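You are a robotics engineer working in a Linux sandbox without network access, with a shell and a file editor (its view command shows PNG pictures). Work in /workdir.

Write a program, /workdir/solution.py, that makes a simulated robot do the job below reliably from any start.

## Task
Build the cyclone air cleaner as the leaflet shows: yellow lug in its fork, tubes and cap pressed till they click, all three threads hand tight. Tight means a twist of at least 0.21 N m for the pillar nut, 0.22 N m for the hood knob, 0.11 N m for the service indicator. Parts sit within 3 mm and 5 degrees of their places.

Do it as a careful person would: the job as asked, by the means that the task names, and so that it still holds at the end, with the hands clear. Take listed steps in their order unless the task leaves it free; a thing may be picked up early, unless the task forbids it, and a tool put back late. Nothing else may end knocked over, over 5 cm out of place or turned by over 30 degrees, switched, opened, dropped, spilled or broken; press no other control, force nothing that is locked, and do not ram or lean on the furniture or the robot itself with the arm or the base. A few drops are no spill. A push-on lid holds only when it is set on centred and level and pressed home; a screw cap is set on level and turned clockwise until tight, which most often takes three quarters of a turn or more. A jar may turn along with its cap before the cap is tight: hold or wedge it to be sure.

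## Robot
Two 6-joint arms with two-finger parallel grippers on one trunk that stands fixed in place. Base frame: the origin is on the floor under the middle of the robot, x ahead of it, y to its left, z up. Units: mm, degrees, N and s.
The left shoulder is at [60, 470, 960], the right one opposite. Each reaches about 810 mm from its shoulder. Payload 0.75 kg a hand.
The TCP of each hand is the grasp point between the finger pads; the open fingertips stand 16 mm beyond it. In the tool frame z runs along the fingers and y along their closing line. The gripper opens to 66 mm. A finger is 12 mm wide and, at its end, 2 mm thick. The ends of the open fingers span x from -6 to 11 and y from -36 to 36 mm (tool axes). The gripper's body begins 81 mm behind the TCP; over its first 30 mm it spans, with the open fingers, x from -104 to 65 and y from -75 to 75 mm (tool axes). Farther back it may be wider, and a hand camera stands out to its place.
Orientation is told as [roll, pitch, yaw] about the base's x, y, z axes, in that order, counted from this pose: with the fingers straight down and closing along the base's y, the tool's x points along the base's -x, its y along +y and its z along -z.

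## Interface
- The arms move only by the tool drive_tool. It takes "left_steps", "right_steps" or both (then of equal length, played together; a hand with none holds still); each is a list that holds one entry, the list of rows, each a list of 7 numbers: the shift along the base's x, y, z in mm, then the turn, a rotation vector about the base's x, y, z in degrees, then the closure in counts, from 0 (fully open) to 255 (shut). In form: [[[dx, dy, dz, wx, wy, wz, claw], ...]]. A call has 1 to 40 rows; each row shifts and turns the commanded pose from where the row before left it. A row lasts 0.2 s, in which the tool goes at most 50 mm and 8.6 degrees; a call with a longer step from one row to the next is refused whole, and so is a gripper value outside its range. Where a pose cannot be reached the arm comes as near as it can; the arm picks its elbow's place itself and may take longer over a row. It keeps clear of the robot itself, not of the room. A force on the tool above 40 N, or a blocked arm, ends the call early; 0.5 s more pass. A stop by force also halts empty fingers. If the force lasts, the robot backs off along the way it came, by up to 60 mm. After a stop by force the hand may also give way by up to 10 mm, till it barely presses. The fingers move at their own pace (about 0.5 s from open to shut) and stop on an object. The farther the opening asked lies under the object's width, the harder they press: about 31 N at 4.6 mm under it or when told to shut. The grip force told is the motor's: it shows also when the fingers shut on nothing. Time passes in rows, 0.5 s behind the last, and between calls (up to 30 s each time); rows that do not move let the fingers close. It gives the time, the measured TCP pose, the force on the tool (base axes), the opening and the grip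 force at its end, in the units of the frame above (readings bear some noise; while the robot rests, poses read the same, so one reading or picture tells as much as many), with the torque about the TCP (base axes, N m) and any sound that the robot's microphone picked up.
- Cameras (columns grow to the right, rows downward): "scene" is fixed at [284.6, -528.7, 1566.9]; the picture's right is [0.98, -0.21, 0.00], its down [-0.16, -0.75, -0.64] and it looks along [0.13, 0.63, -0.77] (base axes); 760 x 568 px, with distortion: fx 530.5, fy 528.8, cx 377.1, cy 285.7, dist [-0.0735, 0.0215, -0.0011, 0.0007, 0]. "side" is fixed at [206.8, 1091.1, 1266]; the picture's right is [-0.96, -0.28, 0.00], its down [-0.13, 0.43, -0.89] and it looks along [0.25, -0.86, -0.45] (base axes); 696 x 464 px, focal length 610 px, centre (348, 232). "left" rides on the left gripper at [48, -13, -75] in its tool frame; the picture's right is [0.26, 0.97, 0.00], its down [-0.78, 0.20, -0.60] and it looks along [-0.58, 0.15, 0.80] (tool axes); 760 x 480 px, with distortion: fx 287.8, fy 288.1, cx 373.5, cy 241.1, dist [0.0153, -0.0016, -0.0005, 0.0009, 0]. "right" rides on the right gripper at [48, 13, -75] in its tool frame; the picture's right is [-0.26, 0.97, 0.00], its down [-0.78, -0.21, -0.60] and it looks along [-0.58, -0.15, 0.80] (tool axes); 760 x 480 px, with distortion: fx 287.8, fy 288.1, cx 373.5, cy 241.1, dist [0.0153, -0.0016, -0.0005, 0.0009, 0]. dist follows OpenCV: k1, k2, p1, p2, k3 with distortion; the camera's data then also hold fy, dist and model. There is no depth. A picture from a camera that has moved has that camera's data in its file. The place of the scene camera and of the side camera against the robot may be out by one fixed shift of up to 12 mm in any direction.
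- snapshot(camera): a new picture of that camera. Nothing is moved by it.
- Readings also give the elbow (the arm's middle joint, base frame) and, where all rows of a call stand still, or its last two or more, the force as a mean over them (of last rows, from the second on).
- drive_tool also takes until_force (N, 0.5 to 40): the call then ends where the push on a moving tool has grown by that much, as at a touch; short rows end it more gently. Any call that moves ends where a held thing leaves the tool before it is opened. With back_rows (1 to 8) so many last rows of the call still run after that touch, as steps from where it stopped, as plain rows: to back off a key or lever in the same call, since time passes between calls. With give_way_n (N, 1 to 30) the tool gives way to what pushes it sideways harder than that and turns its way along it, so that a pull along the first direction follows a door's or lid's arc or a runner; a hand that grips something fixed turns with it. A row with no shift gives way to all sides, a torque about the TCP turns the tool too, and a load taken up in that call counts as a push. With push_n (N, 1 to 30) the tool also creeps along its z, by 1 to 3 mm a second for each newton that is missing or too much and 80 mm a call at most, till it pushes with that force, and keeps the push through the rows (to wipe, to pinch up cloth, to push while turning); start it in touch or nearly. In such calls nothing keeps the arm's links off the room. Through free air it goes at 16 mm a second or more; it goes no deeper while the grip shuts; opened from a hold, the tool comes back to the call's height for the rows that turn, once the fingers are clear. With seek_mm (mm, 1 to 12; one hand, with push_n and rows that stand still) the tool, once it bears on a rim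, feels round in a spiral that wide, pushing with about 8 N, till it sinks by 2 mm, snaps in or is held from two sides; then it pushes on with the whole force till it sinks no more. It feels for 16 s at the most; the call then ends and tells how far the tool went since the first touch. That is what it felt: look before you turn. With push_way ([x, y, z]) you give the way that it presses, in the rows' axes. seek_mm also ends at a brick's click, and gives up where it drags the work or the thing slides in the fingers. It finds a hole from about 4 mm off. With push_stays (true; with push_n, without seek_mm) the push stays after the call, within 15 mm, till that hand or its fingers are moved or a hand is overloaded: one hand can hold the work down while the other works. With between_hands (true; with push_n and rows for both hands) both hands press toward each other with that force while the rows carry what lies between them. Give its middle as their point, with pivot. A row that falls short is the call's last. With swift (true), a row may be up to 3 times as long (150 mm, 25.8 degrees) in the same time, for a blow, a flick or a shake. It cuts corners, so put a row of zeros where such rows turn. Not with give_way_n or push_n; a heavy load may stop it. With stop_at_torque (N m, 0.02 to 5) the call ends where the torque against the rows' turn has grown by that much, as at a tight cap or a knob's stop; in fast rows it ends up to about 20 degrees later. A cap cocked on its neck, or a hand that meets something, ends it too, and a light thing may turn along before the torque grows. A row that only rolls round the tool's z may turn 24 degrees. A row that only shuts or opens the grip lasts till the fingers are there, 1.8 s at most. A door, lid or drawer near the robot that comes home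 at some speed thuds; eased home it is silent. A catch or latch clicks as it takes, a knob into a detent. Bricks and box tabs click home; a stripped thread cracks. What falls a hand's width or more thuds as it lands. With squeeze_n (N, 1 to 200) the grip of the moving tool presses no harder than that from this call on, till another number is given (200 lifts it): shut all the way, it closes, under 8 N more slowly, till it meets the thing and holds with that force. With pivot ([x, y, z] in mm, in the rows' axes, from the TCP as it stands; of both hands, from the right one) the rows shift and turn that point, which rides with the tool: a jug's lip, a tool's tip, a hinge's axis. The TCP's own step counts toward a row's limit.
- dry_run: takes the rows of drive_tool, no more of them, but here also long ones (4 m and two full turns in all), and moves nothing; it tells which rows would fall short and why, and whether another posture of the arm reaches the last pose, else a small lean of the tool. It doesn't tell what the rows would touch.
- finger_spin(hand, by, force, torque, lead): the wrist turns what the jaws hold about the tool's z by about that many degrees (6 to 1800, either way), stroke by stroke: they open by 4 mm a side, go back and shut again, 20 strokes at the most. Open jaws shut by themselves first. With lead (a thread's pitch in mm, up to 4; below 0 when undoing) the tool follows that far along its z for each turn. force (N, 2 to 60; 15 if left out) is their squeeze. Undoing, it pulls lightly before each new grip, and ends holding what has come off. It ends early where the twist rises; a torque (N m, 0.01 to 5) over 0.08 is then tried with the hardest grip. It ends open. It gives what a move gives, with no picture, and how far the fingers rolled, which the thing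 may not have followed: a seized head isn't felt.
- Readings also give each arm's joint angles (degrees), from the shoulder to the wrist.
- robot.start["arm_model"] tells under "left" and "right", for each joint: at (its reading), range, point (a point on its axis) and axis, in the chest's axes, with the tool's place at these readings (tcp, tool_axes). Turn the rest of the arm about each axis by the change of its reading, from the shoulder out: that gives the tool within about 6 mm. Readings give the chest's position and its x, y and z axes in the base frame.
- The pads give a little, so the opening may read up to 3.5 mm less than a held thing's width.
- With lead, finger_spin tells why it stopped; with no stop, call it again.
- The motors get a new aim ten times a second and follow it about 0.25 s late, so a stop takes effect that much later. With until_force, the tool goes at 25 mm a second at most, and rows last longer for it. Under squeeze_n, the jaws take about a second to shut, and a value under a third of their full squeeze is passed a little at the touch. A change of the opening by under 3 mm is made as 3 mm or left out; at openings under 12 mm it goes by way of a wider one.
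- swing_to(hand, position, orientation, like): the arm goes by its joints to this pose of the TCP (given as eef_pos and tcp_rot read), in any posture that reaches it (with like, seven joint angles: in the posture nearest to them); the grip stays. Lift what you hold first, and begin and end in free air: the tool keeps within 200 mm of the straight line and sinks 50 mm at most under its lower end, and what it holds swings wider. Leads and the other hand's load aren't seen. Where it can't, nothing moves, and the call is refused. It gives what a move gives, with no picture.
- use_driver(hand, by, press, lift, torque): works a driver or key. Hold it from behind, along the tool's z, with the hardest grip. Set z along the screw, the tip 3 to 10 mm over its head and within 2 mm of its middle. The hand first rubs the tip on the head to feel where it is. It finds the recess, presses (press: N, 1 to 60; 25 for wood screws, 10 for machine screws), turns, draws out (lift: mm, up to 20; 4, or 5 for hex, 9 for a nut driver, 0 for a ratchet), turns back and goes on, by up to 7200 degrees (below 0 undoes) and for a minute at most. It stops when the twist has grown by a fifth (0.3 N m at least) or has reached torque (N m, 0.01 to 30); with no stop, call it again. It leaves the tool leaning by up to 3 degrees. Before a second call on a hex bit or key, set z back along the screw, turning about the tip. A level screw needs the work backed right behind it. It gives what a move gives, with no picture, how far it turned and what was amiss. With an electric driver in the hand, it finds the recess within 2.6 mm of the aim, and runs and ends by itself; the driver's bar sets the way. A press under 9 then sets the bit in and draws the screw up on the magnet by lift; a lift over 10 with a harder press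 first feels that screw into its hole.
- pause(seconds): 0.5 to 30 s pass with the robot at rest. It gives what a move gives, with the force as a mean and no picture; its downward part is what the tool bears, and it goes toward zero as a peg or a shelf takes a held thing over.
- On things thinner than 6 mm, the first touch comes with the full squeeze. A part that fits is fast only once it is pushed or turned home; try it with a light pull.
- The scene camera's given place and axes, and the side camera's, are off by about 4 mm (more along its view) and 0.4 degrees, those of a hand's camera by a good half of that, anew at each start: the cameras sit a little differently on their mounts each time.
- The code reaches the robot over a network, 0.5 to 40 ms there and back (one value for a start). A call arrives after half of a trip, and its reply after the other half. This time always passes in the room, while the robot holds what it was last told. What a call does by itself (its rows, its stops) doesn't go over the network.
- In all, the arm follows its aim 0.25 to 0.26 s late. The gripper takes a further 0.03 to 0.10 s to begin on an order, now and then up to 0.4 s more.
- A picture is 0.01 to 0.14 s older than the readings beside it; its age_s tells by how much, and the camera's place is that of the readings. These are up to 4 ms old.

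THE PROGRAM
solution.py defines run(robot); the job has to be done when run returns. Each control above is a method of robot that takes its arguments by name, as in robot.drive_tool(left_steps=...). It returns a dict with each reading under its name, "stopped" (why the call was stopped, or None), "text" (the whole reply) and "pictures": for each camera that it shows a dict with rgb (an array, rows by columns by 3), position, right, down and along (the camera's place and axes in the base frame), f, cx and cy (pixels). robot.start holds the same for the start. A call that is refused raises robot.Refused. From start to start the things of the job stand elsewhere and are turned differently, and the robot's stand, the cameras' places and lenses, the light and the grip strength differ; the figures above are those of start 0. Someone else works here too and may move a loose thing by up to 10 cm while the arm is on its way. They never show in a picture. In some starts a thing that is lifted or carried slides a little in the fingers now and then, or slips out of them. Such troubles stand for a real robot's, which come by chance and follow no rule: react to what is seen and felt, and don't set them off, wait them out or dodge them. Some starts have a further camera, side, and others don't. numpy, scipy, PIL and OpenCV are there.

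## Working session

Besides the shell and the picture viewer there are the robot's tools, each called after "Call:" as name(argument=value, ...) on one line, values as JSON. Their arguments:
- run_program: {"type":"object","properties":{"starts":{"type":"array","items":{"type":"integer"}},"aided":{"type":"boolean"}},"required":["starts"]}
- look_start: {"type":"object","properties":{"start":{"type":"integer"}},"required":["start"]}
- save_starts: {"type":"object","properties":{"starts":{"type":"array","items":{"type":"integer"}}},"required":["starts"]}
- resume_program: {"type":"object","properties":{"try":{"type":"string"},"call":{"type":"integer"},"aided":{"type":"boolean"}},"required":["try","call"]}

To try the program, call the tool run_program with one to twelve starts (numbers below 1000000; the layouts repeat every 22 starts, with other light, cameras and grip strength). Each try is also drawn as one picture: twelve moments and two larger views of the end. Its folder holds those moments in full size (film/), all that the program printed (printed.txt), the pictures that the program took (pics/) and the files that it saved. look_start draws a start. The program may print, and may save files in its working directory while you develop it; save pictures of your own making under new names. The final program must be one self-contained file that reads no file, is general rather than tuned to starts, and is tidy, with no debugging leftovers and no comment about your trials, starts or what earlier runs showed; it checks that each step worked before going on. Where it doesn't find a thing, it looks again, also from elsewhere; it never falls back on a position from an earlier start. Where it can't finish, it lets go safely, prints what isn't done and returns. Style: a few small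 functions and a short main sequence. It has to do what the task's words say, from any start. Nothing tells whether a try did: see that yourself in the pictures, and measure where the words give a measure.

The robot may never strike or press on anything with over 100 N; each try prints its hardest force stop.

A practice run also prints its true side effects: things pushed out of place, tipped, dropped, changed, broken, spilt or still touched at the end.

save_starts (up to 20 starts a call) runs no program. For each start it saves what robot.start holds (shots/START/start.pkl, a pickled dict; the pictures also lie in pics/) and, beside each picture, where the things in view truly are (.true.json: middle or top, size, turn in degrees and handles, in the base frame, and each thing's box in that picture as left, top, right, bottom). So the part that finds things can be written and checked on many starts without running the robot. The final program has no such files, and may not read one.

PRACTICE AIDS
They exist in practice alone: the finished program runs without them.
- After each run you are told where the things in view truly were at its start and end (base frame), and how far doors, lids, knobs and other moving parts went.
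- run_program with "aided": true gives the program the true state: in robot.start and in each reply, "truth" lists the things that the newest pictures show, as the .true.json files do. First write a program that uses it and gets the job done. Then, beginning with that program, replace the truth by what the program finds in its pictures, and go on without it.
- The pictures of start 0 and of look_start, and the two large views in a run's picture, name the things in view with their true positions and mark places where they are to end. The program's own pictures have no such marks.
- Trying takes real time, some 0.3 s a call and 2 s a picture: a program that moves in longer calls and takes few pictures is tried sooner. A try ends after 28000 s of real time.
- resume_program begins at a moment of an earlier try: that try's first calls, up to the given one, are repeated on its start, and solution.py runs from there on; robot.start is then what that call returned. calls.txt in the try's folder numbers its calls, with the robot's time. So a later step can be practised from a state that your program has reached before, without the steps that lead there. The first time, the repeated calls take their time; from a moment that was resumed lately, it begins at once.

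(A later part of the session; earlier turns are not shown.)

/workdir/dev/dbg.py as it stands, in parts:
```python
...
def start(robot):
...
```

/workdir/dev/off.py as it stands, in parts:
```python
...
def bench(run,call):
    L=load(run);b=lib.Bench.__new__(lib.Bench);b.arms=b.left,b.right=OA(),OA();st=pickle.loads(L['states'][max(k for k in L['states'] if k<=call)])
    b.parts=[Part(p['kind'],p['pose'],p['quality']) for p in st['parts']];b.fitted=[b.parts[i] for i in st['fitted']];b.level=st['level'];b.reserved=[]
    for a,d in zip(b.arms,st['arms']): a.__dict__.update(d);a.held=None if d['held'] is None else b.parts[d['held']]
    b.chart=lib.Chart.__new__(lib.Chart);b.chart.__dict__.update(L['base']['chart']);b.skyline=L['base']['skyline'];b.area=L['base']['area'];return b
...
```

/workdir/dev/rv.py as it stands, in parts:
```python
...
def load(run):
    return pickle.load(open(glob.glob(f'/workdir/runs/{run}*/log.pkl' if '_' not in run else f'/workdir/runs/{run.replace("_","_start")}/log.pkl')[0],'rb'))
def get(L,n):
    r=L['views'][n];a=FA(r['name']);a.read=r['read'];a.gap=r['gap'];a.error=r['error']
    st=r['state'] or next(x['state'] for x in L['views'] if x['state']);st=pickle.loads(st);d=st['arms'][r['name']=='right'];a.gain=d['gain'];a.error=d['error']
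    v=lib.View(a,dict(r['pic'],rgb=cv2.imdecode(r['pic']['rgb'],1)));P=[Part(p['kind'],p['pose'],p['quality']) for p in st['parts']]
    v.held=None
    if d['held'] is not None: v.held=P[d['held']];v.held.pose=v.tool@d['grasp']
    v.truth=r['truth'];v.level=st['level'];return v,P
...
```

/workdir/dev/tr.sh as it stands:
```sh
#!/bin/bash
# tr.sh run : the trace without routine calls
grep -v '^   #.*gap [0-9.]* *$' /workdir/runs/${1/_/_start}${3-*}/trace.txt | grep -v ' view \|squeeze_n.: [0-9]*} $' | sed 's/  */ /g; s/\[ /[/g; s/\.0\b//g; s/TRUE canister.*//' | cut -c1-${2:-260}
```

```bash
cd /workdir/dev; ./tr.sh 044_2 200 | awk '/STEP nut/,0' | grep -v '^ File\|^ ~\|^ self\|^ raise' | head -50
```

```text
=== STEP nut 417 cpu 115
FETCH nut [339.1 -135.1 751. ] tilt 97.3 yaw 92.9 q 0.45 cost inf lean 0
PARK nut [339.1 -135.1 751. ] tilt 97.3 yaw 92.9 q 0.45 left cost 17 lean 120 skew 0 ends 0 [342.8 544.3 754.9] tilt 97
 hover q 0.51 [0.3 1.1 -1.5] TRUE nut [331, -132, 750] yaw -142 tilt 97
 gap 29.4 grasp off [2. 1.6 1.5 0.1 0.2 -0.1]
 #430 515s swing l p [336.9 525.8 816.8] F [0. -0. -2.] Mz 0.02 gap 0 {'stopped': 'stopped (left hand): the held thing left the tool; the commanded pose is now the measured one', 'heard': 'thud', 'sto
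SEARCH ['nut [358. 482.9 751.9] tilt 98.2 yaw 106.2 q 0.40'] TRUE nut [348, 485, 751] yaw -161 tilt 97
FETCH nut [358. 482.9 751.9] tilt 98.2 yaw 106.2 q 0.40 cost inf lean 0
PARK nut [358. 482.9 751.9] tilt 98.2 yaw 106.2 q 0.40 left cost 10.9 lean 90 skew 0 ends 0 [433.4 470. 754.9] tilt 97
 hover q 0.37 [-0.2 0.3 -0.7] TRUE nut [348, 485, 751] yaw -161 tilt 97
 gap 29.3 grasp off [-1. -0.1 -0.2 0. -0.1 0.2]
 #452 546s drive l 6 [8.2 0.4 58.6] p [344.5 523.4 819.9] F [-0. 1. -3.] Mz -0.05 gap 0 {'stopped': 'stopped in row 6 (left hand): the held thing left the tool; the commanded pose is now the measured 
#459 swing_to REFUSED it found no way there; nothing moved
refused [-3.5 11.8 93.4 -2.2 96.4 -30.6] [72.7 -36.2 164.3 -50. 74.4 0.6]
#461 swing_to REFUSED it found no way there; nothing moved
refused [34.7 -12.4 129. -26.2 85.4 -15.1] [72.7 -36.2 164.3 -50. 74.4 0.6]
#463 swing_to REFUSED it found no way there; nothing moved
refused [53.5 -24.2 146.4 -38. 79.9 -7.6] [72.7 -36.2 164.3 -50. 74.4 0.6]
#465 swing_to REFUSED it found no way there; nothing moved
refused [62.9 -29.9 155. -43.9 77.3 -3.7] [72.7 -36.2 164.3 -50. 74.4 0.6]
#467 swing_to REFUSED it found no way there; nothing moved
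refused [67.7 -32.9 159.3 -46.8 76. -1.8] [72.7 -36.2 164.3 -50. 74.4 0.6]
#469 swing_to REFUSED it found no way there; nothing moved
refused [69.9 -34.4 161.5 -48.4 75.3 -0.9] [72.7 -36.2 164.3 -50. 74.4 0.6]
Traceback (most recent call last):
<run_path>.Trouble: the nut slipped out of the fingers

During handling of the above exception, another exception occurred:

Traceback (most recent call last):
Refused: it found no way there; nothing moved

During handling of the above exception, another exception occurred:

Traceback (most recent call last):
Refused: it found no way there; nothing moved

During handling of the above exception, another exception occurred:
```

```bash
cd /workdir/dev; sed -n '/#42[3-9] /p;/#430 /p;/#44[89] /p;/#45[0-2] /p' ../runs/044_start2/trace.txt | sed 's/  */ /g' | cut -c1-120; ./tr.sh 044_0 170 | awk '/STEP nut/,/STEP head/' | head -50 | sed 's/TRUE nut//; s/tilt/t/g'
```

```text
 #423 505s drive l 3 [ 0.1 -9.5 -30.3] p [320.7 -76.2 785.5] F [-2. 4. 1.] Mz -0.01 gap 42.2 
 #424 506s drive l 3 [ 9.1 -8.1 -23.3] p [326. -83.5 760.4] F [-1. 4. 1.] Mz -0.02 gap 42.2 
 #425 507s drive l 3 [-0.6 -3.6 11.3] p [326.9 -84.8 761.9] F [-0. 1. -0.] Mz 0.03 gap 42.2 
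 #426 508s drive l 1 [0. 0. 0.] p [327.9 -85.6 764.1] F [-1. 2. -0.] Mz -0.01 gap 29.4 {'squeeze_n': 200} 
 #427 510s drive l 5 [ 1.6 -2. 64.5] p [329.4 -86.6 814. ] F [ 0. -2. -3.] Mz 0.02 gap 29.4 
 #428 511s swing l p [329.6 -84.8 910.3] F [-0. -1. -3.] Mz 0.03 gap 29.4 
 #429 513s swing l p [336.8 529.1 910.2] F [ 3. 1. -2.] Mz 0.02 gap 29.4 
 #430 515s swing l p [336.9 525.8 816.8] F [ 0. -0. -2.] Mz 0.02 gap 0.0 {'stopped': 'stopped (left hand): the held thin
 #448 541s drive l 1 [0. 0. 0.] p [346.6 514.6 817.6] F [ 2. 0. -1.] Mz -0.02 gap 41.0 
 #449 542s drive l 3 [ -4.6 4.1 -27.9] p [343.4 517.5 794.3] F [1. 1. 2.] Mz -0.01 gap 41.0 
 #450 543s drive l 3 [ -1. 3.8 -25.7] p [343. 522.4 769. ] F [-0. 0. 1.] Mz 0.01 gap 41.0 
 #451 544s drive l 1 [0. 0. 0.] p [343.2 522.9 768.7] F [ 0. -0. 5.] Mz 0.02 gap 29.3 {'squeeze_n': 200} 
 #452 546s drive l 6 [ 8.2 0.4 58.6] p [344.5 523.4 819.9] F [-0. 1. -3.] Mz -0.05 gap 0.0 {'stopped': 'stopped in row 6
=== STEP nut 461 cpu 117
FETCH nut [623.4 -176. 749.4] t 98.1 yaw 127.2 q 0.52 cost inf lean 0
PARK nut [623.4 -176. 749.4] t 98.1 yaw 127.2 q 0.52 right cost 14.9 lean 105 skew 0 ends 0 [389.8 -39.7 770.6] t 97
 hover q 0.46 [-1.2 -0.8 -0.8]  [621, -179, 751] yaw -130 t 97
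 gap 28.8 grasp off [-0.3 -2.5 0.1 0.4 -0. 0.1]
in hand q 0.42 0.50 [-0.4 0. 0.6 0. -0.5 0.2] [-0.4 0.1 1.1 0.1 -2.4 0.4] nut [415.8 6.7 791. ] t 95.5 yaw -59.7 q 0.50  [415, 4, 791] yaw -28 t 96
 down [0.6 1.1 3.8 0.3 -0.3 0.1] [-2.7 -3.6 6.4]
FETCH nut [417. 7.5 768.3] t 96.6 yaw -62.8 q 0.52 cost inf lean 0
PARK nut [417. 7.5 768.3] t 96.6 yaw -62.8 q 0.52 left cost 8.3 lean 60 skew 0 ends 0 [416.4 10.3 756.1] t 0
 hover q 0.45 [0.2 0.3 -1.1]  [416, 5, 768] yaw -26 t 97
 gap 29.1 grasp off [-0.2 -0.2 -0.2 0.3 0. 0. ]
in hand q 0.32 0.34 [-0.1 0.1 -0.2 -0. -0.1 0. ] [-0.2 0. -0.5 0. -1.2 -0.1] nut [416.8 8.8 854. ] t 1.1 yaw 10.2 q 0.32  [415, 7, 855] yaw -104 t 2
 down [0.4 -1. 1.1 0. -0.2 -0.1] [-2.6 5.2 2.6]
FETCH nut [416.6 9.2 810.7] t 0.2 yaw 9.9 q 0.52 cost 1 lean 0
 hover q 0.43 [2.3 2.2 0.1]  [418, 9, 811] yaw -102 t 0
 gap 28.8 grasp off [0.7 -0.6 -0.6 0.1 0.1 -0. ]
in hand q 0.39 0.45 [0.7 0.1 0.1 -0.2 0.2 -0. ] [0.4 0.2 2.3 -0.3 -0.1 -0. ] nut [521.2 282.7 937.2] t 0.7 yaw 72.4 q 0.45  [521, 282, 937] yaw -39 t 2
 follow canister q 0.48 [-0.4 -0.1 -0.1]
 lowered [-0.3 -0. 4.3 0. 0.1 -0.2] wanted -2 [-6. 2.9 15.8] 6.8
in hand q 0.35 0.37 [0.1 -0.1 -0.2 0.1 -0.1 0. ] [0.3 -0.1 -1.3 -0.1 -1.6 -0. ] nut [520. 281.5 906.6] t 0.1 yaw 72.4 q 0.35  [519, 280, 904] yaw -39 t 0
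 lowered [-1. 0.4 4.9 0.1 0.2 0.2] wanted 2 [-3. 1.4 12.6] 6.8
in hand q 0.39 0.39 [0.4 -0. -0.2 0.1 -0.1 0. ] [0.5 -0.1 -1. -0.1 -1.3 -0. ] nut [518.8 281.8 907.6] t 0.1 yaw 75.3 q 0.39  [519, 280, 904] yaw -36 t 0
 lowered [0.7 -0.4 8.5 -0.1 -0.3 0.3] wanted 3 [-0.2 0.9 9.6] 6.8
in hand q 0.37 0.39 [-0. 0. 0.2 -0.3 -0. -0. ] [-0.2 0.1 0.6 -0.4 -0.9 -0. ] nut [521.5 281.7 910.5] t 0.2 yaw 70.5 q 0.37  [521, 280, 908] yaw -41 t 0
 lowered [-0.3 -0.2 5.1 -0.1 0.1 -0.1] wanted -1 [-4.8 1.6 12.8] 6.8
in hand q 0.36 0.38 [-0.3 0.1 0. -0.1 -0.5 -0. ] [-0.5 0.1 0.2 -0.1 -1.6 -0. ] nut [518.1 281.6 907.5] t 0.4 yaw 77.6 q 0.36  [518, 281, 904] yaw -35 t 0
 lowered [-1.7 -1.2 5.1 -0.1 0.3 -0.3] wanted 3 [-3.3 0.8 13.5] 6.8
in hand q 0.37 0.37 [-0.1 -0. 0. 0.1 -0.6 0. ] [-0. -0.1 -0.5 0. -1.4 -0. ] nut [518.7 281.8 907. ] t 0.4 yaw 67.3 q 0.37  [519, 281, 903] yaw -44 t 0
 lowered [-1.2 1.6 5.5 0.2 0.5 -0.1] wanted 3 [-3.5 1.3 10.3] 6.8
in hand q 0.34 0.36 [0.1 -0.2 -0.6 0.5 -0.2 0. ] [0.3 -0.2 -1.5 0.2 -1.1 0. ] nut [517.9 282.1 908.7] t 0.2 yaw 72.6 q 0.34  [518, 281, 904] yaw -38 t 0
 lowered [0. 0.2 9.4 0. -0.1 -0. ] wanted 8 [0.2 0.3 9.8] 6.8
in hand q 0.38 0.39 [0.3 0. 0.3 -0.5 0.2 -0. ] [-0. 0.2 1.6 -0.5 0.3 -0. ] nut [521.8 284.2 911.2] t 0.4 yaw 75.1 q 0.38  [522, 284, 907] yaw -37 t 1
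 lowered [0.3 1.6 5.8 0.2 0.1 0.3] wanted 3 [-0.3 0.6 9.1] 6.8
in hand q 0.39 0.39 [-0.5 0. 0.3 0.1 -0.7 0. ] [-0.5 0. 0.1 0.1 -1. 0. ] nut [517.9 281.1 907.2] t 0.8 yaw 70.4 q 0.39  [518, 280, 903] yaw -42 t 0
 lowered [-0.1 -1.6 5.7 0.1 -0. -0. ] wanted 4 [-0.7 0. 7.4] 6.8
in hand q 0.39 0.39 [-0.2 0. 0.3 -0.1 -0.6 -0. ] [-0.3 0. 0. -0.2 -1.1 -0. ] nut [518.4 281.7 908.3] t 0.7 yaw 80.1 q 0.39  [518, 281, 904] yaw -32 t 0
 lowered [1.5 -0.7 9.2 0.1 -0.3 0. ] wanted 4 [-2.1 0.6 7.1] 6.8
in hand q 0.37 0.37 [-0.1 0.1 -0. -0.1 -0.1 -0. ] [-0.1 0.1 -0.1 -0.1 -0.2 -0. ] nut [523.6 279.2 912.2] t 0.3 yaw 65.2 q 0.37  [524, 278, 908] yaw -46 t 1
 lowered [0.7 -0.1 9.2 0. -0.2 0.2] wanted 7 [0.1 1. 9.5] 6.8
in hand q 0.35 0.36 [-0. -0. 0. -0. -0.2 0. ] [-0.3 0. 0.9 -0.1 -0.6 -0. ] nut [523.3 282.1 911.8] t 0.4 yaw 72.8 q 0.35  [523, 281, 908] yaw -39 t 1
 lowered [0.4 0.1 5.7 -0.2 -0. 0.3] wanted 3 [-3.5 2.6 7.6] 6.8
in hand q 0.33 0.37 [-0.6 -0.1 -0.4 0.2 -0.1 0. ] [-0.5 -0.1 -1.3 0. -1.1 0. ] nut [516.4 282.8 910. ] t 0.4 yaw 72.9 q 0.33  [516, 282, 906] yaw -39 t 1
 lowered [1.2 -0.2 9.8 -0.1 -0.3 0.3] wanted 4 [-0.8 1.8 10. ] 6.8
in hand q 0.36 0.37 [-0.1 0. 0.4 -0.2 -0.5 -0. ] [-0.2 0. 0.4 -0.2 -0.6 -0. ] nut [521.1 284.9 913.9] t 0.5 yaw 72.9 q 0.36  [521, 284, 910] yaw -39 t 1
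 lowered [2.3 -0.4 9. -0. -0.4 0.3] wanted 4 [-0.4 0.9 13.3] 6.8
in hand q 0.34 0.35 [-0. 0. -0.5 0.1 0.1 0. ] [0.1 0. -1.3 -0.1 -0.5 -0. ] nut [522.5 278.1 913.9] t 0.6 yaw 72.8 q 0.34  [522, 277, 909] yaw -39 t 1
 follow canister q 0.46 [-3.8 2.8 -0.2]
SEATED? nut [521.5 282.8 895.9] t 0.1 yaw 52.7 q 0.06 [2.3 0.6 -0.1 0.1 -0. -0. ]  [462, 465, 793] yaw -112 t 0
FETCH nut [460.9 467.5 872.1] t 0.8 yaw 0.1 q 0.52 cost 0.4 lean 0
 hover q 0.09 [-0.1 -0.4 0.1]  [462, 465, 793] yaw -112 t 0
```

```bash
cd /workdir/dev; grep -n -m1 -B7 'gap 6.8' ../runs/044_start0/trace.txt | sed 's/  */ /g' | cut -c1-130;  ./tr.sh 044_0 150 | awk '/STEP nut/,/STEP head/' | tail -n +51 | sed 's/TRUE nut//; s/tilt/t/g' | grep -v stroke; for s in 0 3 4 5 8; do grep -h '  tight' ../runs/044_start$s/trace.txt | sed 's/  */ /g' | cut -c1-100; done; for s in 3 4 5 8; do ./tr.sh 044_$s 150 | awk '/STEP nut/,/STEP head/' | grep -B3 -A1 -m1 lowered | cut -c1-90; done
```

```text
571- #512 632s swing l p [522.7 284.4 919.3] F [ 0. -1. 0.] Mz -0.03 gap 28.8 
572- #514 view 64
573-in hand q 0.39 0.45 [ 0.7 0.1 0.1 -0.2 0.2 -0. ] [ 0.4 0.2 2.3 -0.3 -0.1 -0. ] nut [521.2 282.7 937.2] tilt 0.7 yaw 72.4 q 0.4
574- follow canister q 0.48 [-0.4 -0.1 -0.1]
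575- #515 634s drive l 3 [ -2.8 0.8 -33.9] p [519.3 284.7 884.1] F [ 0. 0. -0.] Mz 0.0 gap 28.8 
576- #516 635s drive l 3 [ 5.7 -1.7 14.5] p [520.8 283.8 885.6] F [-1. 1. -2.] Mz -0.01 gap 28.8 
577- #517 637s drive l 3 [ -5.2 2.1 -17.9] p [519.1 284.8 881. ] F [0. 0. 3.] Mz 0.02 gap 28.8 
578: #518 638s drive l 3 [ 5.1 -2. 1.7] p [519.9 283.9 881.3] F [-10. 4. 4.] Mz -0.01 gap 6.8 
SEARCH ['nut [461.8 467.3 791.6] t 0.1 yaw 0.4 q 0.40']  [462, 465, 793] yaw -112 t 0
FETCH nut [461.8 467.3 791.6] t 0.1 yaw 0.4 q 0.40 cost 0.4 lean 0
 hover q 0.41 [-0.5 0.1 0.4]  [462, 465, 793] yaw -112 t 0
 gap 29.1 grasp off [0.5 -0.3 0.5 -0.1 0.3 0. ]
in hand q 0.41 0.45 [-0.8 0.3 -0. -0.1 -0.9 -0. ] [-0.4 0.3 -1.4 -0.4 -1.5 -0. ] nut [516.9 283.8 941. ] t 1.5 yaw 62.2 q 0.45  [517, 283, 
 follow canister q 0.51 [-0.5 -0.3 0. ]
 lowered [0.1 -0.5 3.4 -0. -0.1 0.2] wanted -2 [-2.5 -0.4 14.8] 28.8
 catch 0.2 [0.4 -0. -9.4]
 follow canister q 0.51 [-0.3 0.6 0. ]
SEATED? nut [515.1 285.1 895.4] t 0.2 yaw 52.4 q 0.34 [0.3 0.5 -0.6 0.2 -0.1 -0. ]  [514, 283, 897] yaw 61 t 0
 follow nut q 0.35 [-0.2 -0.3 -0. ]
 follow nut q 0.38 [-0.3 0.1 0. ]
 follow nut q 0.37 [-0.8 0.1 -0. ]
 follow nut q 0.37 [0.6 -0.2 0. ]
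 follow nut q 0.35 [-0.7 -0.1 0. ]
 follow nut q 0.35 [-0.2 0.3 -0. ]
 follow nut q 0.32 [-0.5 0.1 -0. ]
 tight 4 8 9 15 25 40 22 18 42 16 18 [-4.1 0.8 -2.4] 28.8 
 follow canister q 0.48 [-0.8 0.1 -0.6]
SEATED? nut [512.4 285.8 888.9] t 0.1 yaw 51.8 q 0.35 [0.6 0.2 0.3 -0. 0.1 -0. ]  [511, 283, 890] yaw -98 t 0
=== STEP head 832 cpu 131
 tight 0 5 4 3 1 11 56 54 [-5.5 2.2 -4.6] 25.1 
 tight 4 8 9 15 25 40 22 18 42 16 18 [-4.1 0.8 -2.4] 28.8 
 tight 24 18 26 40 51 [-1.3 0.8 0.3] 33.8 
 tight 3 4 -1 0 8 19 41 42 [-2.4 0.4 -4.5] 24.8 
 tight 21 20 28 [-1.5 0.3 -0.1] 29.0 
 tight 20 36 48 59 [-1.3 -1. -0.4] 33.7 
 tight 5 1 -2 1 6 22 44 73 [-5.4 1. 0.6] 25.1 
 tight 31 19 [ 1.3 0. -0.7] 28.8 
 tight 12 60 73 [-0.4 0.1 0.4] 33.9 
 tight 6 8 2 -1 4 20 32 52 45 [-2.7 -0.1 -1. ] 24.9 
 tight 4 1 6 7 37 19 21 39 19 18 40 17 [-1.6 -0.5 -2. ] 29.1 
 tight 31 51 65 [-1.7 -1.3 -0.9] 33.9 
 tight 9 8 3 1 5 32 40 26 43 42 [ 1. -1.7 -0.6] 24.8 
 tight 9 5 5 28 16 25 37 15 20 23 27 [-2. 0.4 -0.1] 28.9 
 tight 28 45 54 [-0.7 -0.1 -1.2] 33.7 
 gap 29 grasp off [-0.3 0.4 -0.7 0.2 -0.1 0. ]
in hand q 0.45 0.46 [0.2 0.1 -0.4 0.1 -0.3 0. ] [0.3 0. -1. -0.2 -1.2 -0. ] nut [513.7 250
 follow canister q 0.55 [-0.5 -0.6 0.1]
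 lowered [-0.2 0.2 2.6 0. -0. -0. ] wanted -2 [-3.1 1.3 14.4] 29
 catch 0.2 [0.5 -0.2 -9.1]
 gap 28.6 grasp off [2.7 0.7 1.1 -0.1 0.3 -0.1]
in hand q 0.43 0.44 [-0.5 -0.2 -0.1 -0.1 -0.3 -0. ] [-0.4 -0.3 -0.5 -0.3 -1. -0. ] nut [50
 follow canister q 0.59 [-0.3 -0.4 -0.1]
 lowered [-0.2 -2.2 0.5 0.1 -0.1 -0.4] wanted -2 [-3.6 -0.4 12.7] 28.8
 catch 0.1 [0.2 -0.5 -10.7]
 gap 28.8 grasp off [-0. 0.3 -0.3 -0. -0. -0.3]
in hand q 0.40 0.43 [0.3 -0.1 0. -0.1 -0.3 -0. ] [0.2 -0.1 0.1 -0.3 -1.4 -0. ] nut [477.4 
 follow canister q 0.59 [-0.1 0.4 -0.6]
 lowered [-0.4 -1. 1.4 0.1 -0.1 -0.4] wanted -2 [-4. 1.2 12.7] 28.8
 catch 0.2 [1.2 -0.6 -5.3]
 gap 28.8 grasp off [0.3 0.5 0.6 0. 0.1 -0.2]
in hand q 0.39 0.38 [-0.3 0.1 0.1 -0.1 -0.8 -0. ] [-0.6 0.2 0.8 -0.4 -2.3 -0. ] nut [511.6
 follow canister q 0.50 [-1. 1. -0.6]
 lowered [-0.8 -2.2 1.8 -0.1 -0. -0.3] wanted -2 [-2.6 0.1 14.3] 28.8
 catch 0.2 [0.3 -0.5 -7. ]
```

```bash
cd /workdir/dev; export OMP_NUM_THREADS=1 OPENBLAS_NUM_THREADS=1; for r in 035_2 044_2; do ./tr.sh $r 150 | grep -E "^ gap|PARK|slip|left the" | sed 's/\[[^]]*\] tilt.*q ....//; s/grasp off//' | cut -c1-70 | tr '\n' ';' | cut -c1-1300; echo; echo; done; grep -E "#4[2-5][0-9] view" ../runs/044_start2/trace.txt | tr '\n' ' '; ./tr.sh 044_5 150 | awk '/STEP hood/,/STEP knob/'
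```

```text
PARK safety element  left cost 3.6 lean 0 skew 0 ends 0 [520. 576. 740; gap 49.4  [0.3 -0.1 -0.6 0. 0.1 -0.1];PARK cap  right cost 5.1 lean 20 skew 0 ends 0 [340. 84. 740.4] tilt 0; gap 47.3  [1.4 -0.6 0.6 0.2 0.3 -0. ]; gap 0  [-1.1 0.5 -0.1 -0. -0.3 -0.2]; gap 46.4  [-0.8 0.6 -0.4 0.1 0.1 0. ]; gap 25.1  [0.1 0.3 -0.6 0. -0. -0.1]; gap 49.2  [1. 1. -1.6 -0. 0. -0.2]; gap 32.5  [-0.1 0. -0. -0.1 -0.2 -0.1]; gap 0  [-7.8 -0.4 45.9 14.1 2.1 -17.9]; gap 0  [2.6 -25.9 19.9 -2.8 -0.1 1.4]; gap 0  [2.4 -36.4 27. -2.6 0.3 1.1]; gap 0  [3.2 -39.8 22.5 -2.1 0.3 1.3]; gap 0  [-5. 3.5 27.5 -2.7 -0.4 0.8]; gap 29.6  [1.7 -0.4 -2.2 0. 0.1 -0.4];PARK nut  left cost 17 lean 120 skew 0 ends 0 [469.2 463.7 754.9] tilt; gap 29.4  [-0.7 2.9 -1.1 -0. 0.1 -0. ];PARK nut  left cost 6.8 lean 38 skew 0 ends 0 [484. 480. 740.4] tilt 0; gap 28.9  [-1.2 0.3 -0.4 -0.1 0.1 -0. ]; gap 28.9  [0.1 0.7 0.1 0. 0.1 0. ]; gap 24.3  [-2.4 -2. -2.4 0.3 -0.2 -0.1]; gap 25.8  [2. 1.7 1.3 -0.3 0. 0.1]; gap 23.9  [0.7 -0.7 -0.4 -0. 0. 0.2]; gap 24.1  [-0.3 -0.9 0.3 0.3 -0.1 0.2]; gap 23.9  [1.2 1.5 -0.6 -0.4 -0.1 0.2]; gap 23.9  [0.7 0.3 -0.1 0.1 0.1 0.1];


PARK safety element  left cost 3.6 lean 0 skew 0 ends 0 [520. 576. 740; gap 49.2  [-0.1 -0.2 -0.5 0.1 0.2 -0.1];PARK cap  right cost 5 lean 20 skew 0 ends 0 [340. 84. 740.4] tilt 0; gap 47.3  [1.5 -1.1 0.1 0.4 0.2 -0.2]; gap 47.1  [1.5 0.5 1.1 -0. 0.2 -0. ]; gap 25.3  [-0.9 0.2 -1.1 0.1 0.2 0.2]; gap 49.6  [0.4 0.6 -0.9 0. 0. 0.1]; gap 32.5  [-0.4 0.2 -0.4 -0. -0.2 0. ]; gap 27.4  [1.1 -0.1 -0.9 0. 0.1 -0.3];PARK nut  left cost 17 lean 120 skew 0 ends 0 [342.8 544.3 754.9] tilt; gap 29.4  [2. 1.6 1.5 0.1 0.2 -0.1]; #430 515s swing l p [336.9 525.8 816.8] F [0. -0. -2.] Mz 0.02 gap 0 ;PARK nut  left cost 10.9 lean 90 skew 0 ends 0 [433.4 470. 754.9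] tilt; gap 29.3  [-1. -0.1 -0.2 0. -0.1 0.2]; raise Trouble(f"the {lost.kind} slipped out of the fingers");<run_path>.Trouble: the nut slipped out of the fingers;


   #421 view 54    #435 view 55    #438 view 56    #441 view 57    #444 view 58    #447 view 59    #458 view 60 === STEP hood 1119 cpu 163
FETCH hood [622.2 -107.4 758.7] tilt 0 yaw 0 q 0.69 cost inf lean 0
PARK hood [622.2 -107.4 758.7] tilt 0 yaw 0 q 0.69 right cost 5.8 lean 30 skew 0 ends 0 [376. 96. 740.7] tilt 0
 hover q 0.67 [-0.2 0. -0.3] TRUE hood [615, -115, 758] yaw -90 tilt 0
 gap 35 grasp off [0.1 -1.2 -0.9 0.1 0.1 -0.1]
in hand q 0.66 0.66 [-0.1 0. -0.3 0.1 -0.1 -0. ] [-0.1 0. -0.3 0.1 -0.2 -0.1] hood [376.9 99.9 807. ] tilt 1.3 yaw 0 q 0.66 TRUE hood [373, 95, 806] y
 down [1.2 1.4 0. 0.3 -0.2 0.2] [-2.7 -3.4 0.5]
FETCH hood [377.2 97.4 758.8] tilt 0.3 yaw 0.2 q 0.69 cost 0.2 lean 0
 hover q 0.78 [0.6 -0.1 -0.6] TRUE hood [373, 91, 758] yaw -90 tilt 0
 gap 35 grasp off [-0.9 -0.1 -1.9 -0. -0.2 -0.1]
 #1148 1349s swing l p [372.6 91.1 868.1] F [1. -0. -0.] Mz 0 gap 0 {'stopped': 'stopped (left hand): the held thing left the tool; the commanded pose
 follow canister q 0.55 [-0.4 0.3 0.1]
SEATED? hood [482.1 326.1 914.1] tilt 0 yaw -89.2 q 0.04 [-0.6 0.4 0.4 -0. 0. -0. ] TRUE hood [383, 78, 758] yaw -88 tilt 0
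FETCH hood [376.5 98.9 850.2] tilt 0.3 yaw -0.3 q 0.69 cost 0.2 lean 0
 hover q 0.12 [2.1 2.8 -0.3] TRUE hood [383, 78, 758] yaw -88 tilt 0
SEARCH ['hood [387.8 83.6 758.9] tilt 0.1 yaw 0 q 0.67'] TRUE hood [383, 78, 758] yaw -88 tilt 0
FETCH hood [387.8 83.6 758.9] tilt 0.1 yaw 0 q 0.67 cost 0.2 lean 0
 hover q 0.76 [0.4 0.3 -0.9] TRUE hood [383, 78, 758] yaw -88 tilt 0
 gap 34.7 grasp off [0. 0.2 0.6 -0. -0.1 -0.2]
in hand q 0.67 0.68 [0. 0.1 -0.6 -0.1 -0.1 -0. ] [0. 0.2 -0.7 -0.1 -0.1 -0. ] hood [483.9 326.3 990.1] tilt 0.4 yaw 40.9 q 0.67 TRUE hood [482, 318, 9
 follow canister q 0.00 [0. 0. 0.]
 lowered [1.3 0.2 0.1 0. -0.3 -0.1] wanted -5 [-5.8 1.5 14.4] 34.7
 follow canister q 0.57 [0. 0.1 0.2]
SEATED? hood [482.7 325.9 914.7] tilt 0.2 yaw -89 q 0.66 [0.4 -0.1 1. -0.1 -0.1 -0. ] TRUE hood [481, 318, 914] yaw -46 tilt 0
=== STEP knob 1214 cpu 166
```

```bash
cd /workdir/dev; export OMP_NUM_THREADS=1 OPENBLAS_NUM_THREADS=1; awk '/STEP washer/,/STEP nut/' ../runs/035_start2/trace.txt | sed 's/  */ /g' | head -24 | cut -c1-250; python rv.py 044_2 54 59 60 59:nut
```

```text
=== STEP washer 382 cpu 104
FETCH washer [ 391.3 -152.6 768. ] tilt 4.6 yaw 0.1 q 0.64 cost 4.9 lean 38
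 #383 460s swing l p [426.1 374.7 957.9] F [-0. 0. -2.] Mz 0.02 gap 65.9 
 #384 464s swing l p [ 374.7 -108.8 820.6] F [-2. 4. 1.] Mz -0.03 gap 65.9 
 #386 view 52
 hover q 0.64 [ 0. -0.2 -0.7] TRUE washer [383.0, -150.0, 768.0] yaw -90.0 tilt 0
 #387 466s drive l 1 [0. 0. 0.] p [ 375.4 -109.2 821. ] F [-2. 3. 1.] Mz 0.0 gap 41.0 
 #388 467s drive l 6 [ -3.3 -16.9 -27.5] p [ 373.7 -114.4 810.2] F [-0. 2. 2.] Mz 0.04 gap 41.0 {'left hand out of reach, approached as far as the arm can': 'row 3 (row 3: joint 6 at its end (1 is at the shoulder); short by 6.0 mm and 5.0 degrees)'}
 #389 468s swing l p [ 373.6 -115.1 810.4] F [ 1. -1. -0.] Mz 0.03 gap 41.0 
 #390 468s drive l 5 [ 8.4 -22.3 -42.4] p [ 373.9 -115.9 810.9] F [-1. -0. -0.] Mz -0.02 gap 41.0 {'left hand out of reach, approached as far as the arm can': 'row 1 (row 1: joint 6 at its end (1 is at the shoulder); short by 14.0 mm and 4.0 degrees)
 #391 469s swing l p [ 373.7 -116.1 811. ] F [-0. -0. -1.] Mz -0.04 gap 41.0 
 #392 470s drive l 4 [ 8.3 -20.9 -47.2] p [ 373.6 -116.4 811.3] F [-0. 1. -0.] Mz -0.01 gap 41.0 {'left hand out of reach, approached as far as the arm can': 'row 1 (row 1: joint 6 at its end (1 is at the shoulder); short by 17.0 mm and 6.0 degrees)'
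 #393 471s swing l p [ 373.9 -116.3 811.3] F [ 0. 2. -0.] Mz -0.02 gap 41.0 
 #394 474s drive l 1 [0. 0. 0.] p [ 373.5 -116.8 812.3] F [-0. 0. -0.] Mz -0.03 gap 0.0 {'squeeze_n': 10} 
 gap 0.0 grasp off [ -7.8 -0.4 45.9 14.1 2.1 -17.9]
 #395 474s drive l 1 [0. 0. 0.] p [ 374.6 -116.4 812.2] F [ 1. -2. -0.] Mz -0.06 gap 40.9 
 #396 476s drive l 4 [-10.5 29.9 46.1] p [362. -88.8 850.6] F [ 1. -4. -2.] Mz 0.0 gap 40.9 
 #397 477s drive l 1 [0. 0. 0.] p [361.8 -88. 850.2] F [-1. 1. -0.] Mz 0.0 gap 65.9 
 #398 480s swing l p [ 263. 521.7 1080.6] F [2. 1. 0.] Mz 0.01 gap 65.9 
 #399 482s swing r p [ 355. -175.3 970.9] F [-2. -2. -0.] Mz -0.03 gap 65.9 
 #401 view 53
 #402 485s swing r p [ 458.8 -241.7 941.4] F [-4. -2. -1.] Mz -0.01 gap 65.9 
 #404 view 54
 #405 490s swing r p [307.8 -70.4 941.2] F [-0. -2. 0.] Mz -0.01 gap 65.9 
```

View /workdir/v/a.png

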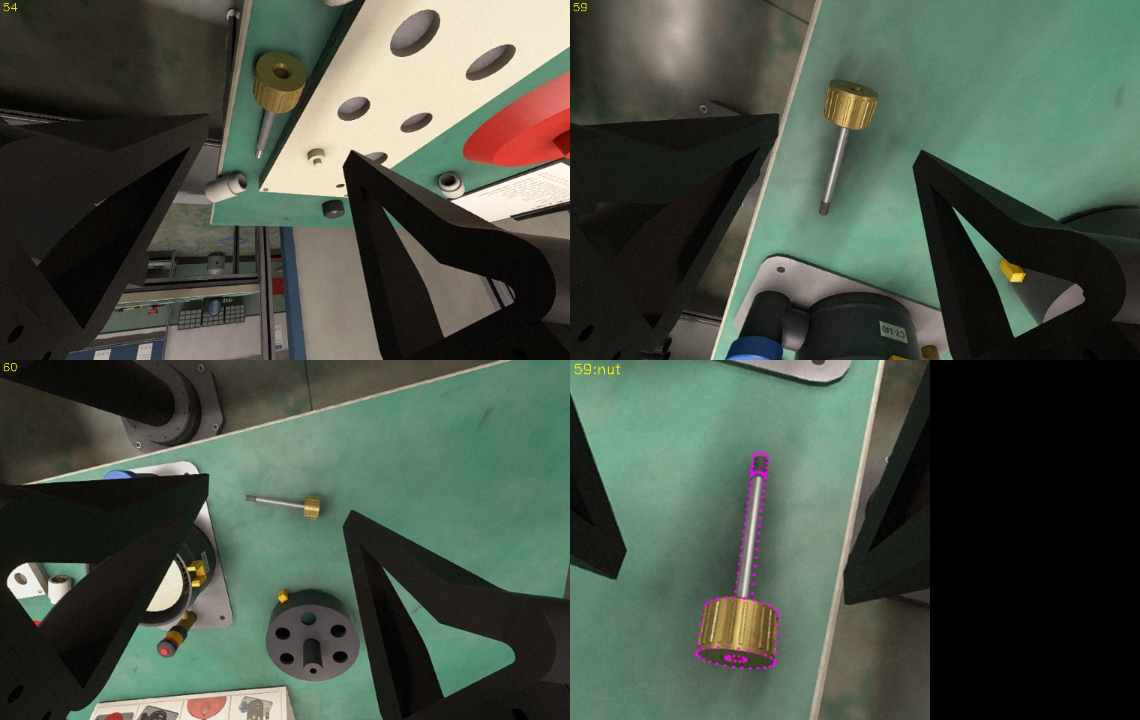

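```bash
cd /workdir/dev; export OMP_NUM_THREADS=1 OPENBLAS_NUM_THREADS=1; sed -n '/^JOINT_LOW/p;/^UPPER\|^HAND\|^REACH/p;/^def inverse/,/^def outward/p' src/10_geometry.py; python - <<'E'
from off import *
s=pickle.load(open('/workdir/shots/2/start.pkl','rb'));m=s['arm_model']['left']
print([j['range'] for j in (m['joints'] if 'joints' in m else m)])
b=bench('035_2',389);a=b.left;print(a.read,a.offset,a.aim)
E
grep -h "out of reach" ../runs/0{35,44}_start*/trace.txt | sed 's/.*row [0-9]*: //; s/(1 is.*//; s/short by.*//' | sort | uniq -c; grep -c REFUSED ../runs/044_start*/trace.txt
```

```text
UPPER_ARM, FOREARM, HAND = (59.55, 0, 300), 300, 199.8
REACH = 597
JOINT_LOW, JOINT_HIGH = np.array([[-100, -40, 15, -150, -98, -164], [100, 67, 165, 150, 116, 164]])
def inverse(side, pose, bend=1, reach=REACH):
    """Joint angles for tool poses, with the wrist bent down (1) or up (-1), and whether the arm can take them."""
    wrist = pose[..., :3, 3] - HAND * pose[..., :3, 2] - shoulder(side)
    far, upper = norm(wrist, axis=-1), norm(UPPER_ARM)
    d = np.clip(far, 100, upper + FOREARM - 0.5)
    kink = np.arctan2(UPPER_ARM[0], UPPER_ARM[2])
    lift = np.arccos((upper ** 2 + d ** 2 - FOREARM ** 2) / (2 * upper * d))
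    q2 = np.degrees(np.arctan2(norm(wrist[..., :2], axis=-1), wrist[..., 2]) - lift - kink)
    q3 = np.degrees(np.arccos((d ** 2 - upper ** 2 - FOREARM ** 2) / (2 * upper * FOREARM)) + kink)
    m = turn("y", -q2 - q3) @ turn("z", -bearing(wrist)) @ pose
    q = np.stack([side * bearing(wrist), q2, q3, side * bearing(bend * m[..., :2, 2]), bend * tilt(m),
                  side * bearing(bend * m[..., 2, :2] * [-1, 1])], -1)
    return q, (far < reach) & ((q > JOINT_LOW) & (q < JOINT_HIGH)).all(-1) & (abs(q[..., 4]) > 14)


def jacobian(side, q):
    """Shift and turn of the tool for one degree of each joint."""
    upper, fore, wrist, tool = (frame[:3] for frame in links(side, q))
    axes = np.array([side * UP, upper[:, 1], fore[:, 1], side * fore[:, 2], wrist[:, 1], side * tool[:, 2]])
    levers = tool[:, 3] - np.array([frame[:, 3] for frame in (upper, upper, fore, wrist, wrist, wrist)])
    return np.vstack([np.radians(np.cross(axes, levers)).T, axes.T])


def outward(side, point, lean=0, roll=0, sway=0):
      9 joint 2 at its end 
      3 joint 6 at its end 
../runs/044_start0/trace.txt:2
../runs/044_start2/trace.txt:6
../runs/044_start3/trace.txt:3
../runs/044_start4/trace.txt:1
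../runs/044_start5/trace.txt:2
../runs/044_start8/trace.txt:3Traceback (most recent call last):
  File "<stdin>", line 3, in <module>
TypeError: string indices must be integers, not 'str'
```

```bash
cd /workdir/dev; export OMP_NUM_THREADS=1 OPENBLAS_NUM_THREADS=1; python - <<'E'
from off import *
s=pickle.load(open('/workdir/shots/2/start.pkl','rb'));m=s['arm_model']['left']
print(m.get('range'))
b=bench('035_2',389);a=b.left;print(a.read,a.offset,a.aim)
E
grep -h "joint 2 at" ../runs/0{35,44}_start*/trace.txt | cut -c1-12 | tr '\n' ' '; grep -l "joint 2 at" ../runs/0{35,44}_start*/trace.txt; grep -h '^refused' ../runs/044_start[03458]/trace.txt | sed 's/  */ /g'; grep -h '^level' ../runs/044_start*/trace.txt | sed 's/  */ /g'
```

```text
[[-175.0, 175.0], [-104.0, 70.0], [0.0, 0.0], [2.0, 178.0], [-175.0, 175.0], [-105.0, 126.0], [-175.0, 175.0]]
[ 60.72  52.71  60.92   6.62  31.83 175.43] [-0.36 -0.06 -0.1   1.79 -2.64 -0.59] [ 58.41  51.38  59.43  17.69  35.86 157.28]
   #426 518s    #428 520s    #462 568s    #464 570s    #498 619s    #500 620s    #524 657s    #526 658s    #528 659s ../runs/035_start2/trace.txt
refused [ 66.3 51.4 53.5 -38.8 61.1 82.7] [ 51.6 49.3 54.7 -41.5 105.4 -55.1]
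refused [ -9.5 49.2 42.9 9.3 78.6 122.8] [ 26. 25.5 30.5 -9.4 115.8 -58.4]
refused [ 47.2 52. 35.5 30.7 66.9 122.7] [ -44.9 33.7 88.7 45.8 98.5 -138.6]
refused [56.1 20.6 91.8 -4.1 36.1 4.1] [ 7.2 43.1 30.1 62.8 111.9 93.3]
refused [ -35.4 45.7 71.5 44.6 59. -100.7] [ 3.2 38.7 58.7 50.5 93. 74.3]
refused [ 58.1 55.5 51.5 -38.3 92.4 124.1] [ 40.8 46.6 60. -57.1 83.8 -71.7]
refused [-14.1 -27. 111.3 4.4 95.2 -2.2] [ 71.1 53.5 64.4 -60.9 43.9 93.1]
refused [ -28.9 37.4 102.3 31.9 92.5 -162.1] [-21.6 42.1 73.3 32.6 90.6 40.1]
refused [ 42.1 48.4 41.6 17.2 63.4 -34.3] [ 1. 43.1 30.7 63.9 116.1 94.9]
refused [ 42.1 48.4 41.6 17.2 63.4 -34.3] [21.6 46.2 36.4 40.8 89.6 30. ]
refused [ 44.7 47.2 31.1 14.7 116.3 -147.8] [-1.9 19.5 84.8 60.1 87.2 76.1]
level 738.1 [-0.1 0.4 -0.2 -0.7 0.1 0.4 0.7 3.2 0.4 0.1 -0.3 -0. ] [-0.7 0.1 -0.1 2.5 -0.6 -1.7 -1. 1.9 -2.4 0. -0.1 -0. ]
level 740.4 [-0.3 -0.1 -0.1 1.8 -2.6 -0.5 -0.4 1.5 0.4 0.1 -0.1 -0. ] [-0.4 0.5 -0.6 0. -1.5 -5. -0.2 2.5 -2.3 0.1 0.1 -0.1]
level 738.8 [ 0.2 -0. 0.3 0.7 -0.7 2. 0.3 0. -1. -0.2 -0. -0. ] [ 1.3 0.1 0.4 -5.2 0.6 -2.3 -3.1 1.2 2.9 0.1 -0.2 -0. ]
level 740.6 [-1.1 -0.1 -0. 4.7 -1.4 -1.2 2.1 -0.6 -1.6 -0.2 -0.1 0. ] [-0.6 0.1 -0.1 -0.4 0.6 -3.3 -3.8 -0.3 2. 0.1 -0.1 -0. ]
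level 740.7 [ 0.8 -0.3 0.3 -4.4 -0.3 2.2 -1.2 2.2 3. -0.1 -0.2 -0. ] [ 0.3 -0.2 -0.1 0.9 -2.8 1.8 0.4 1.6 3.4 -0. -0. 0. ]
level 742.0 [ 0.7 -0.2 -0.3 0.2 -0.1 -2. 0.9 2.5 -0.7 0.1 0.1 -0. ] [-0.3 -0.1 0.3 -1.3 1.8 2.9 0.5 -0.1 -4.2 0.2 -0.2 0. ]
```

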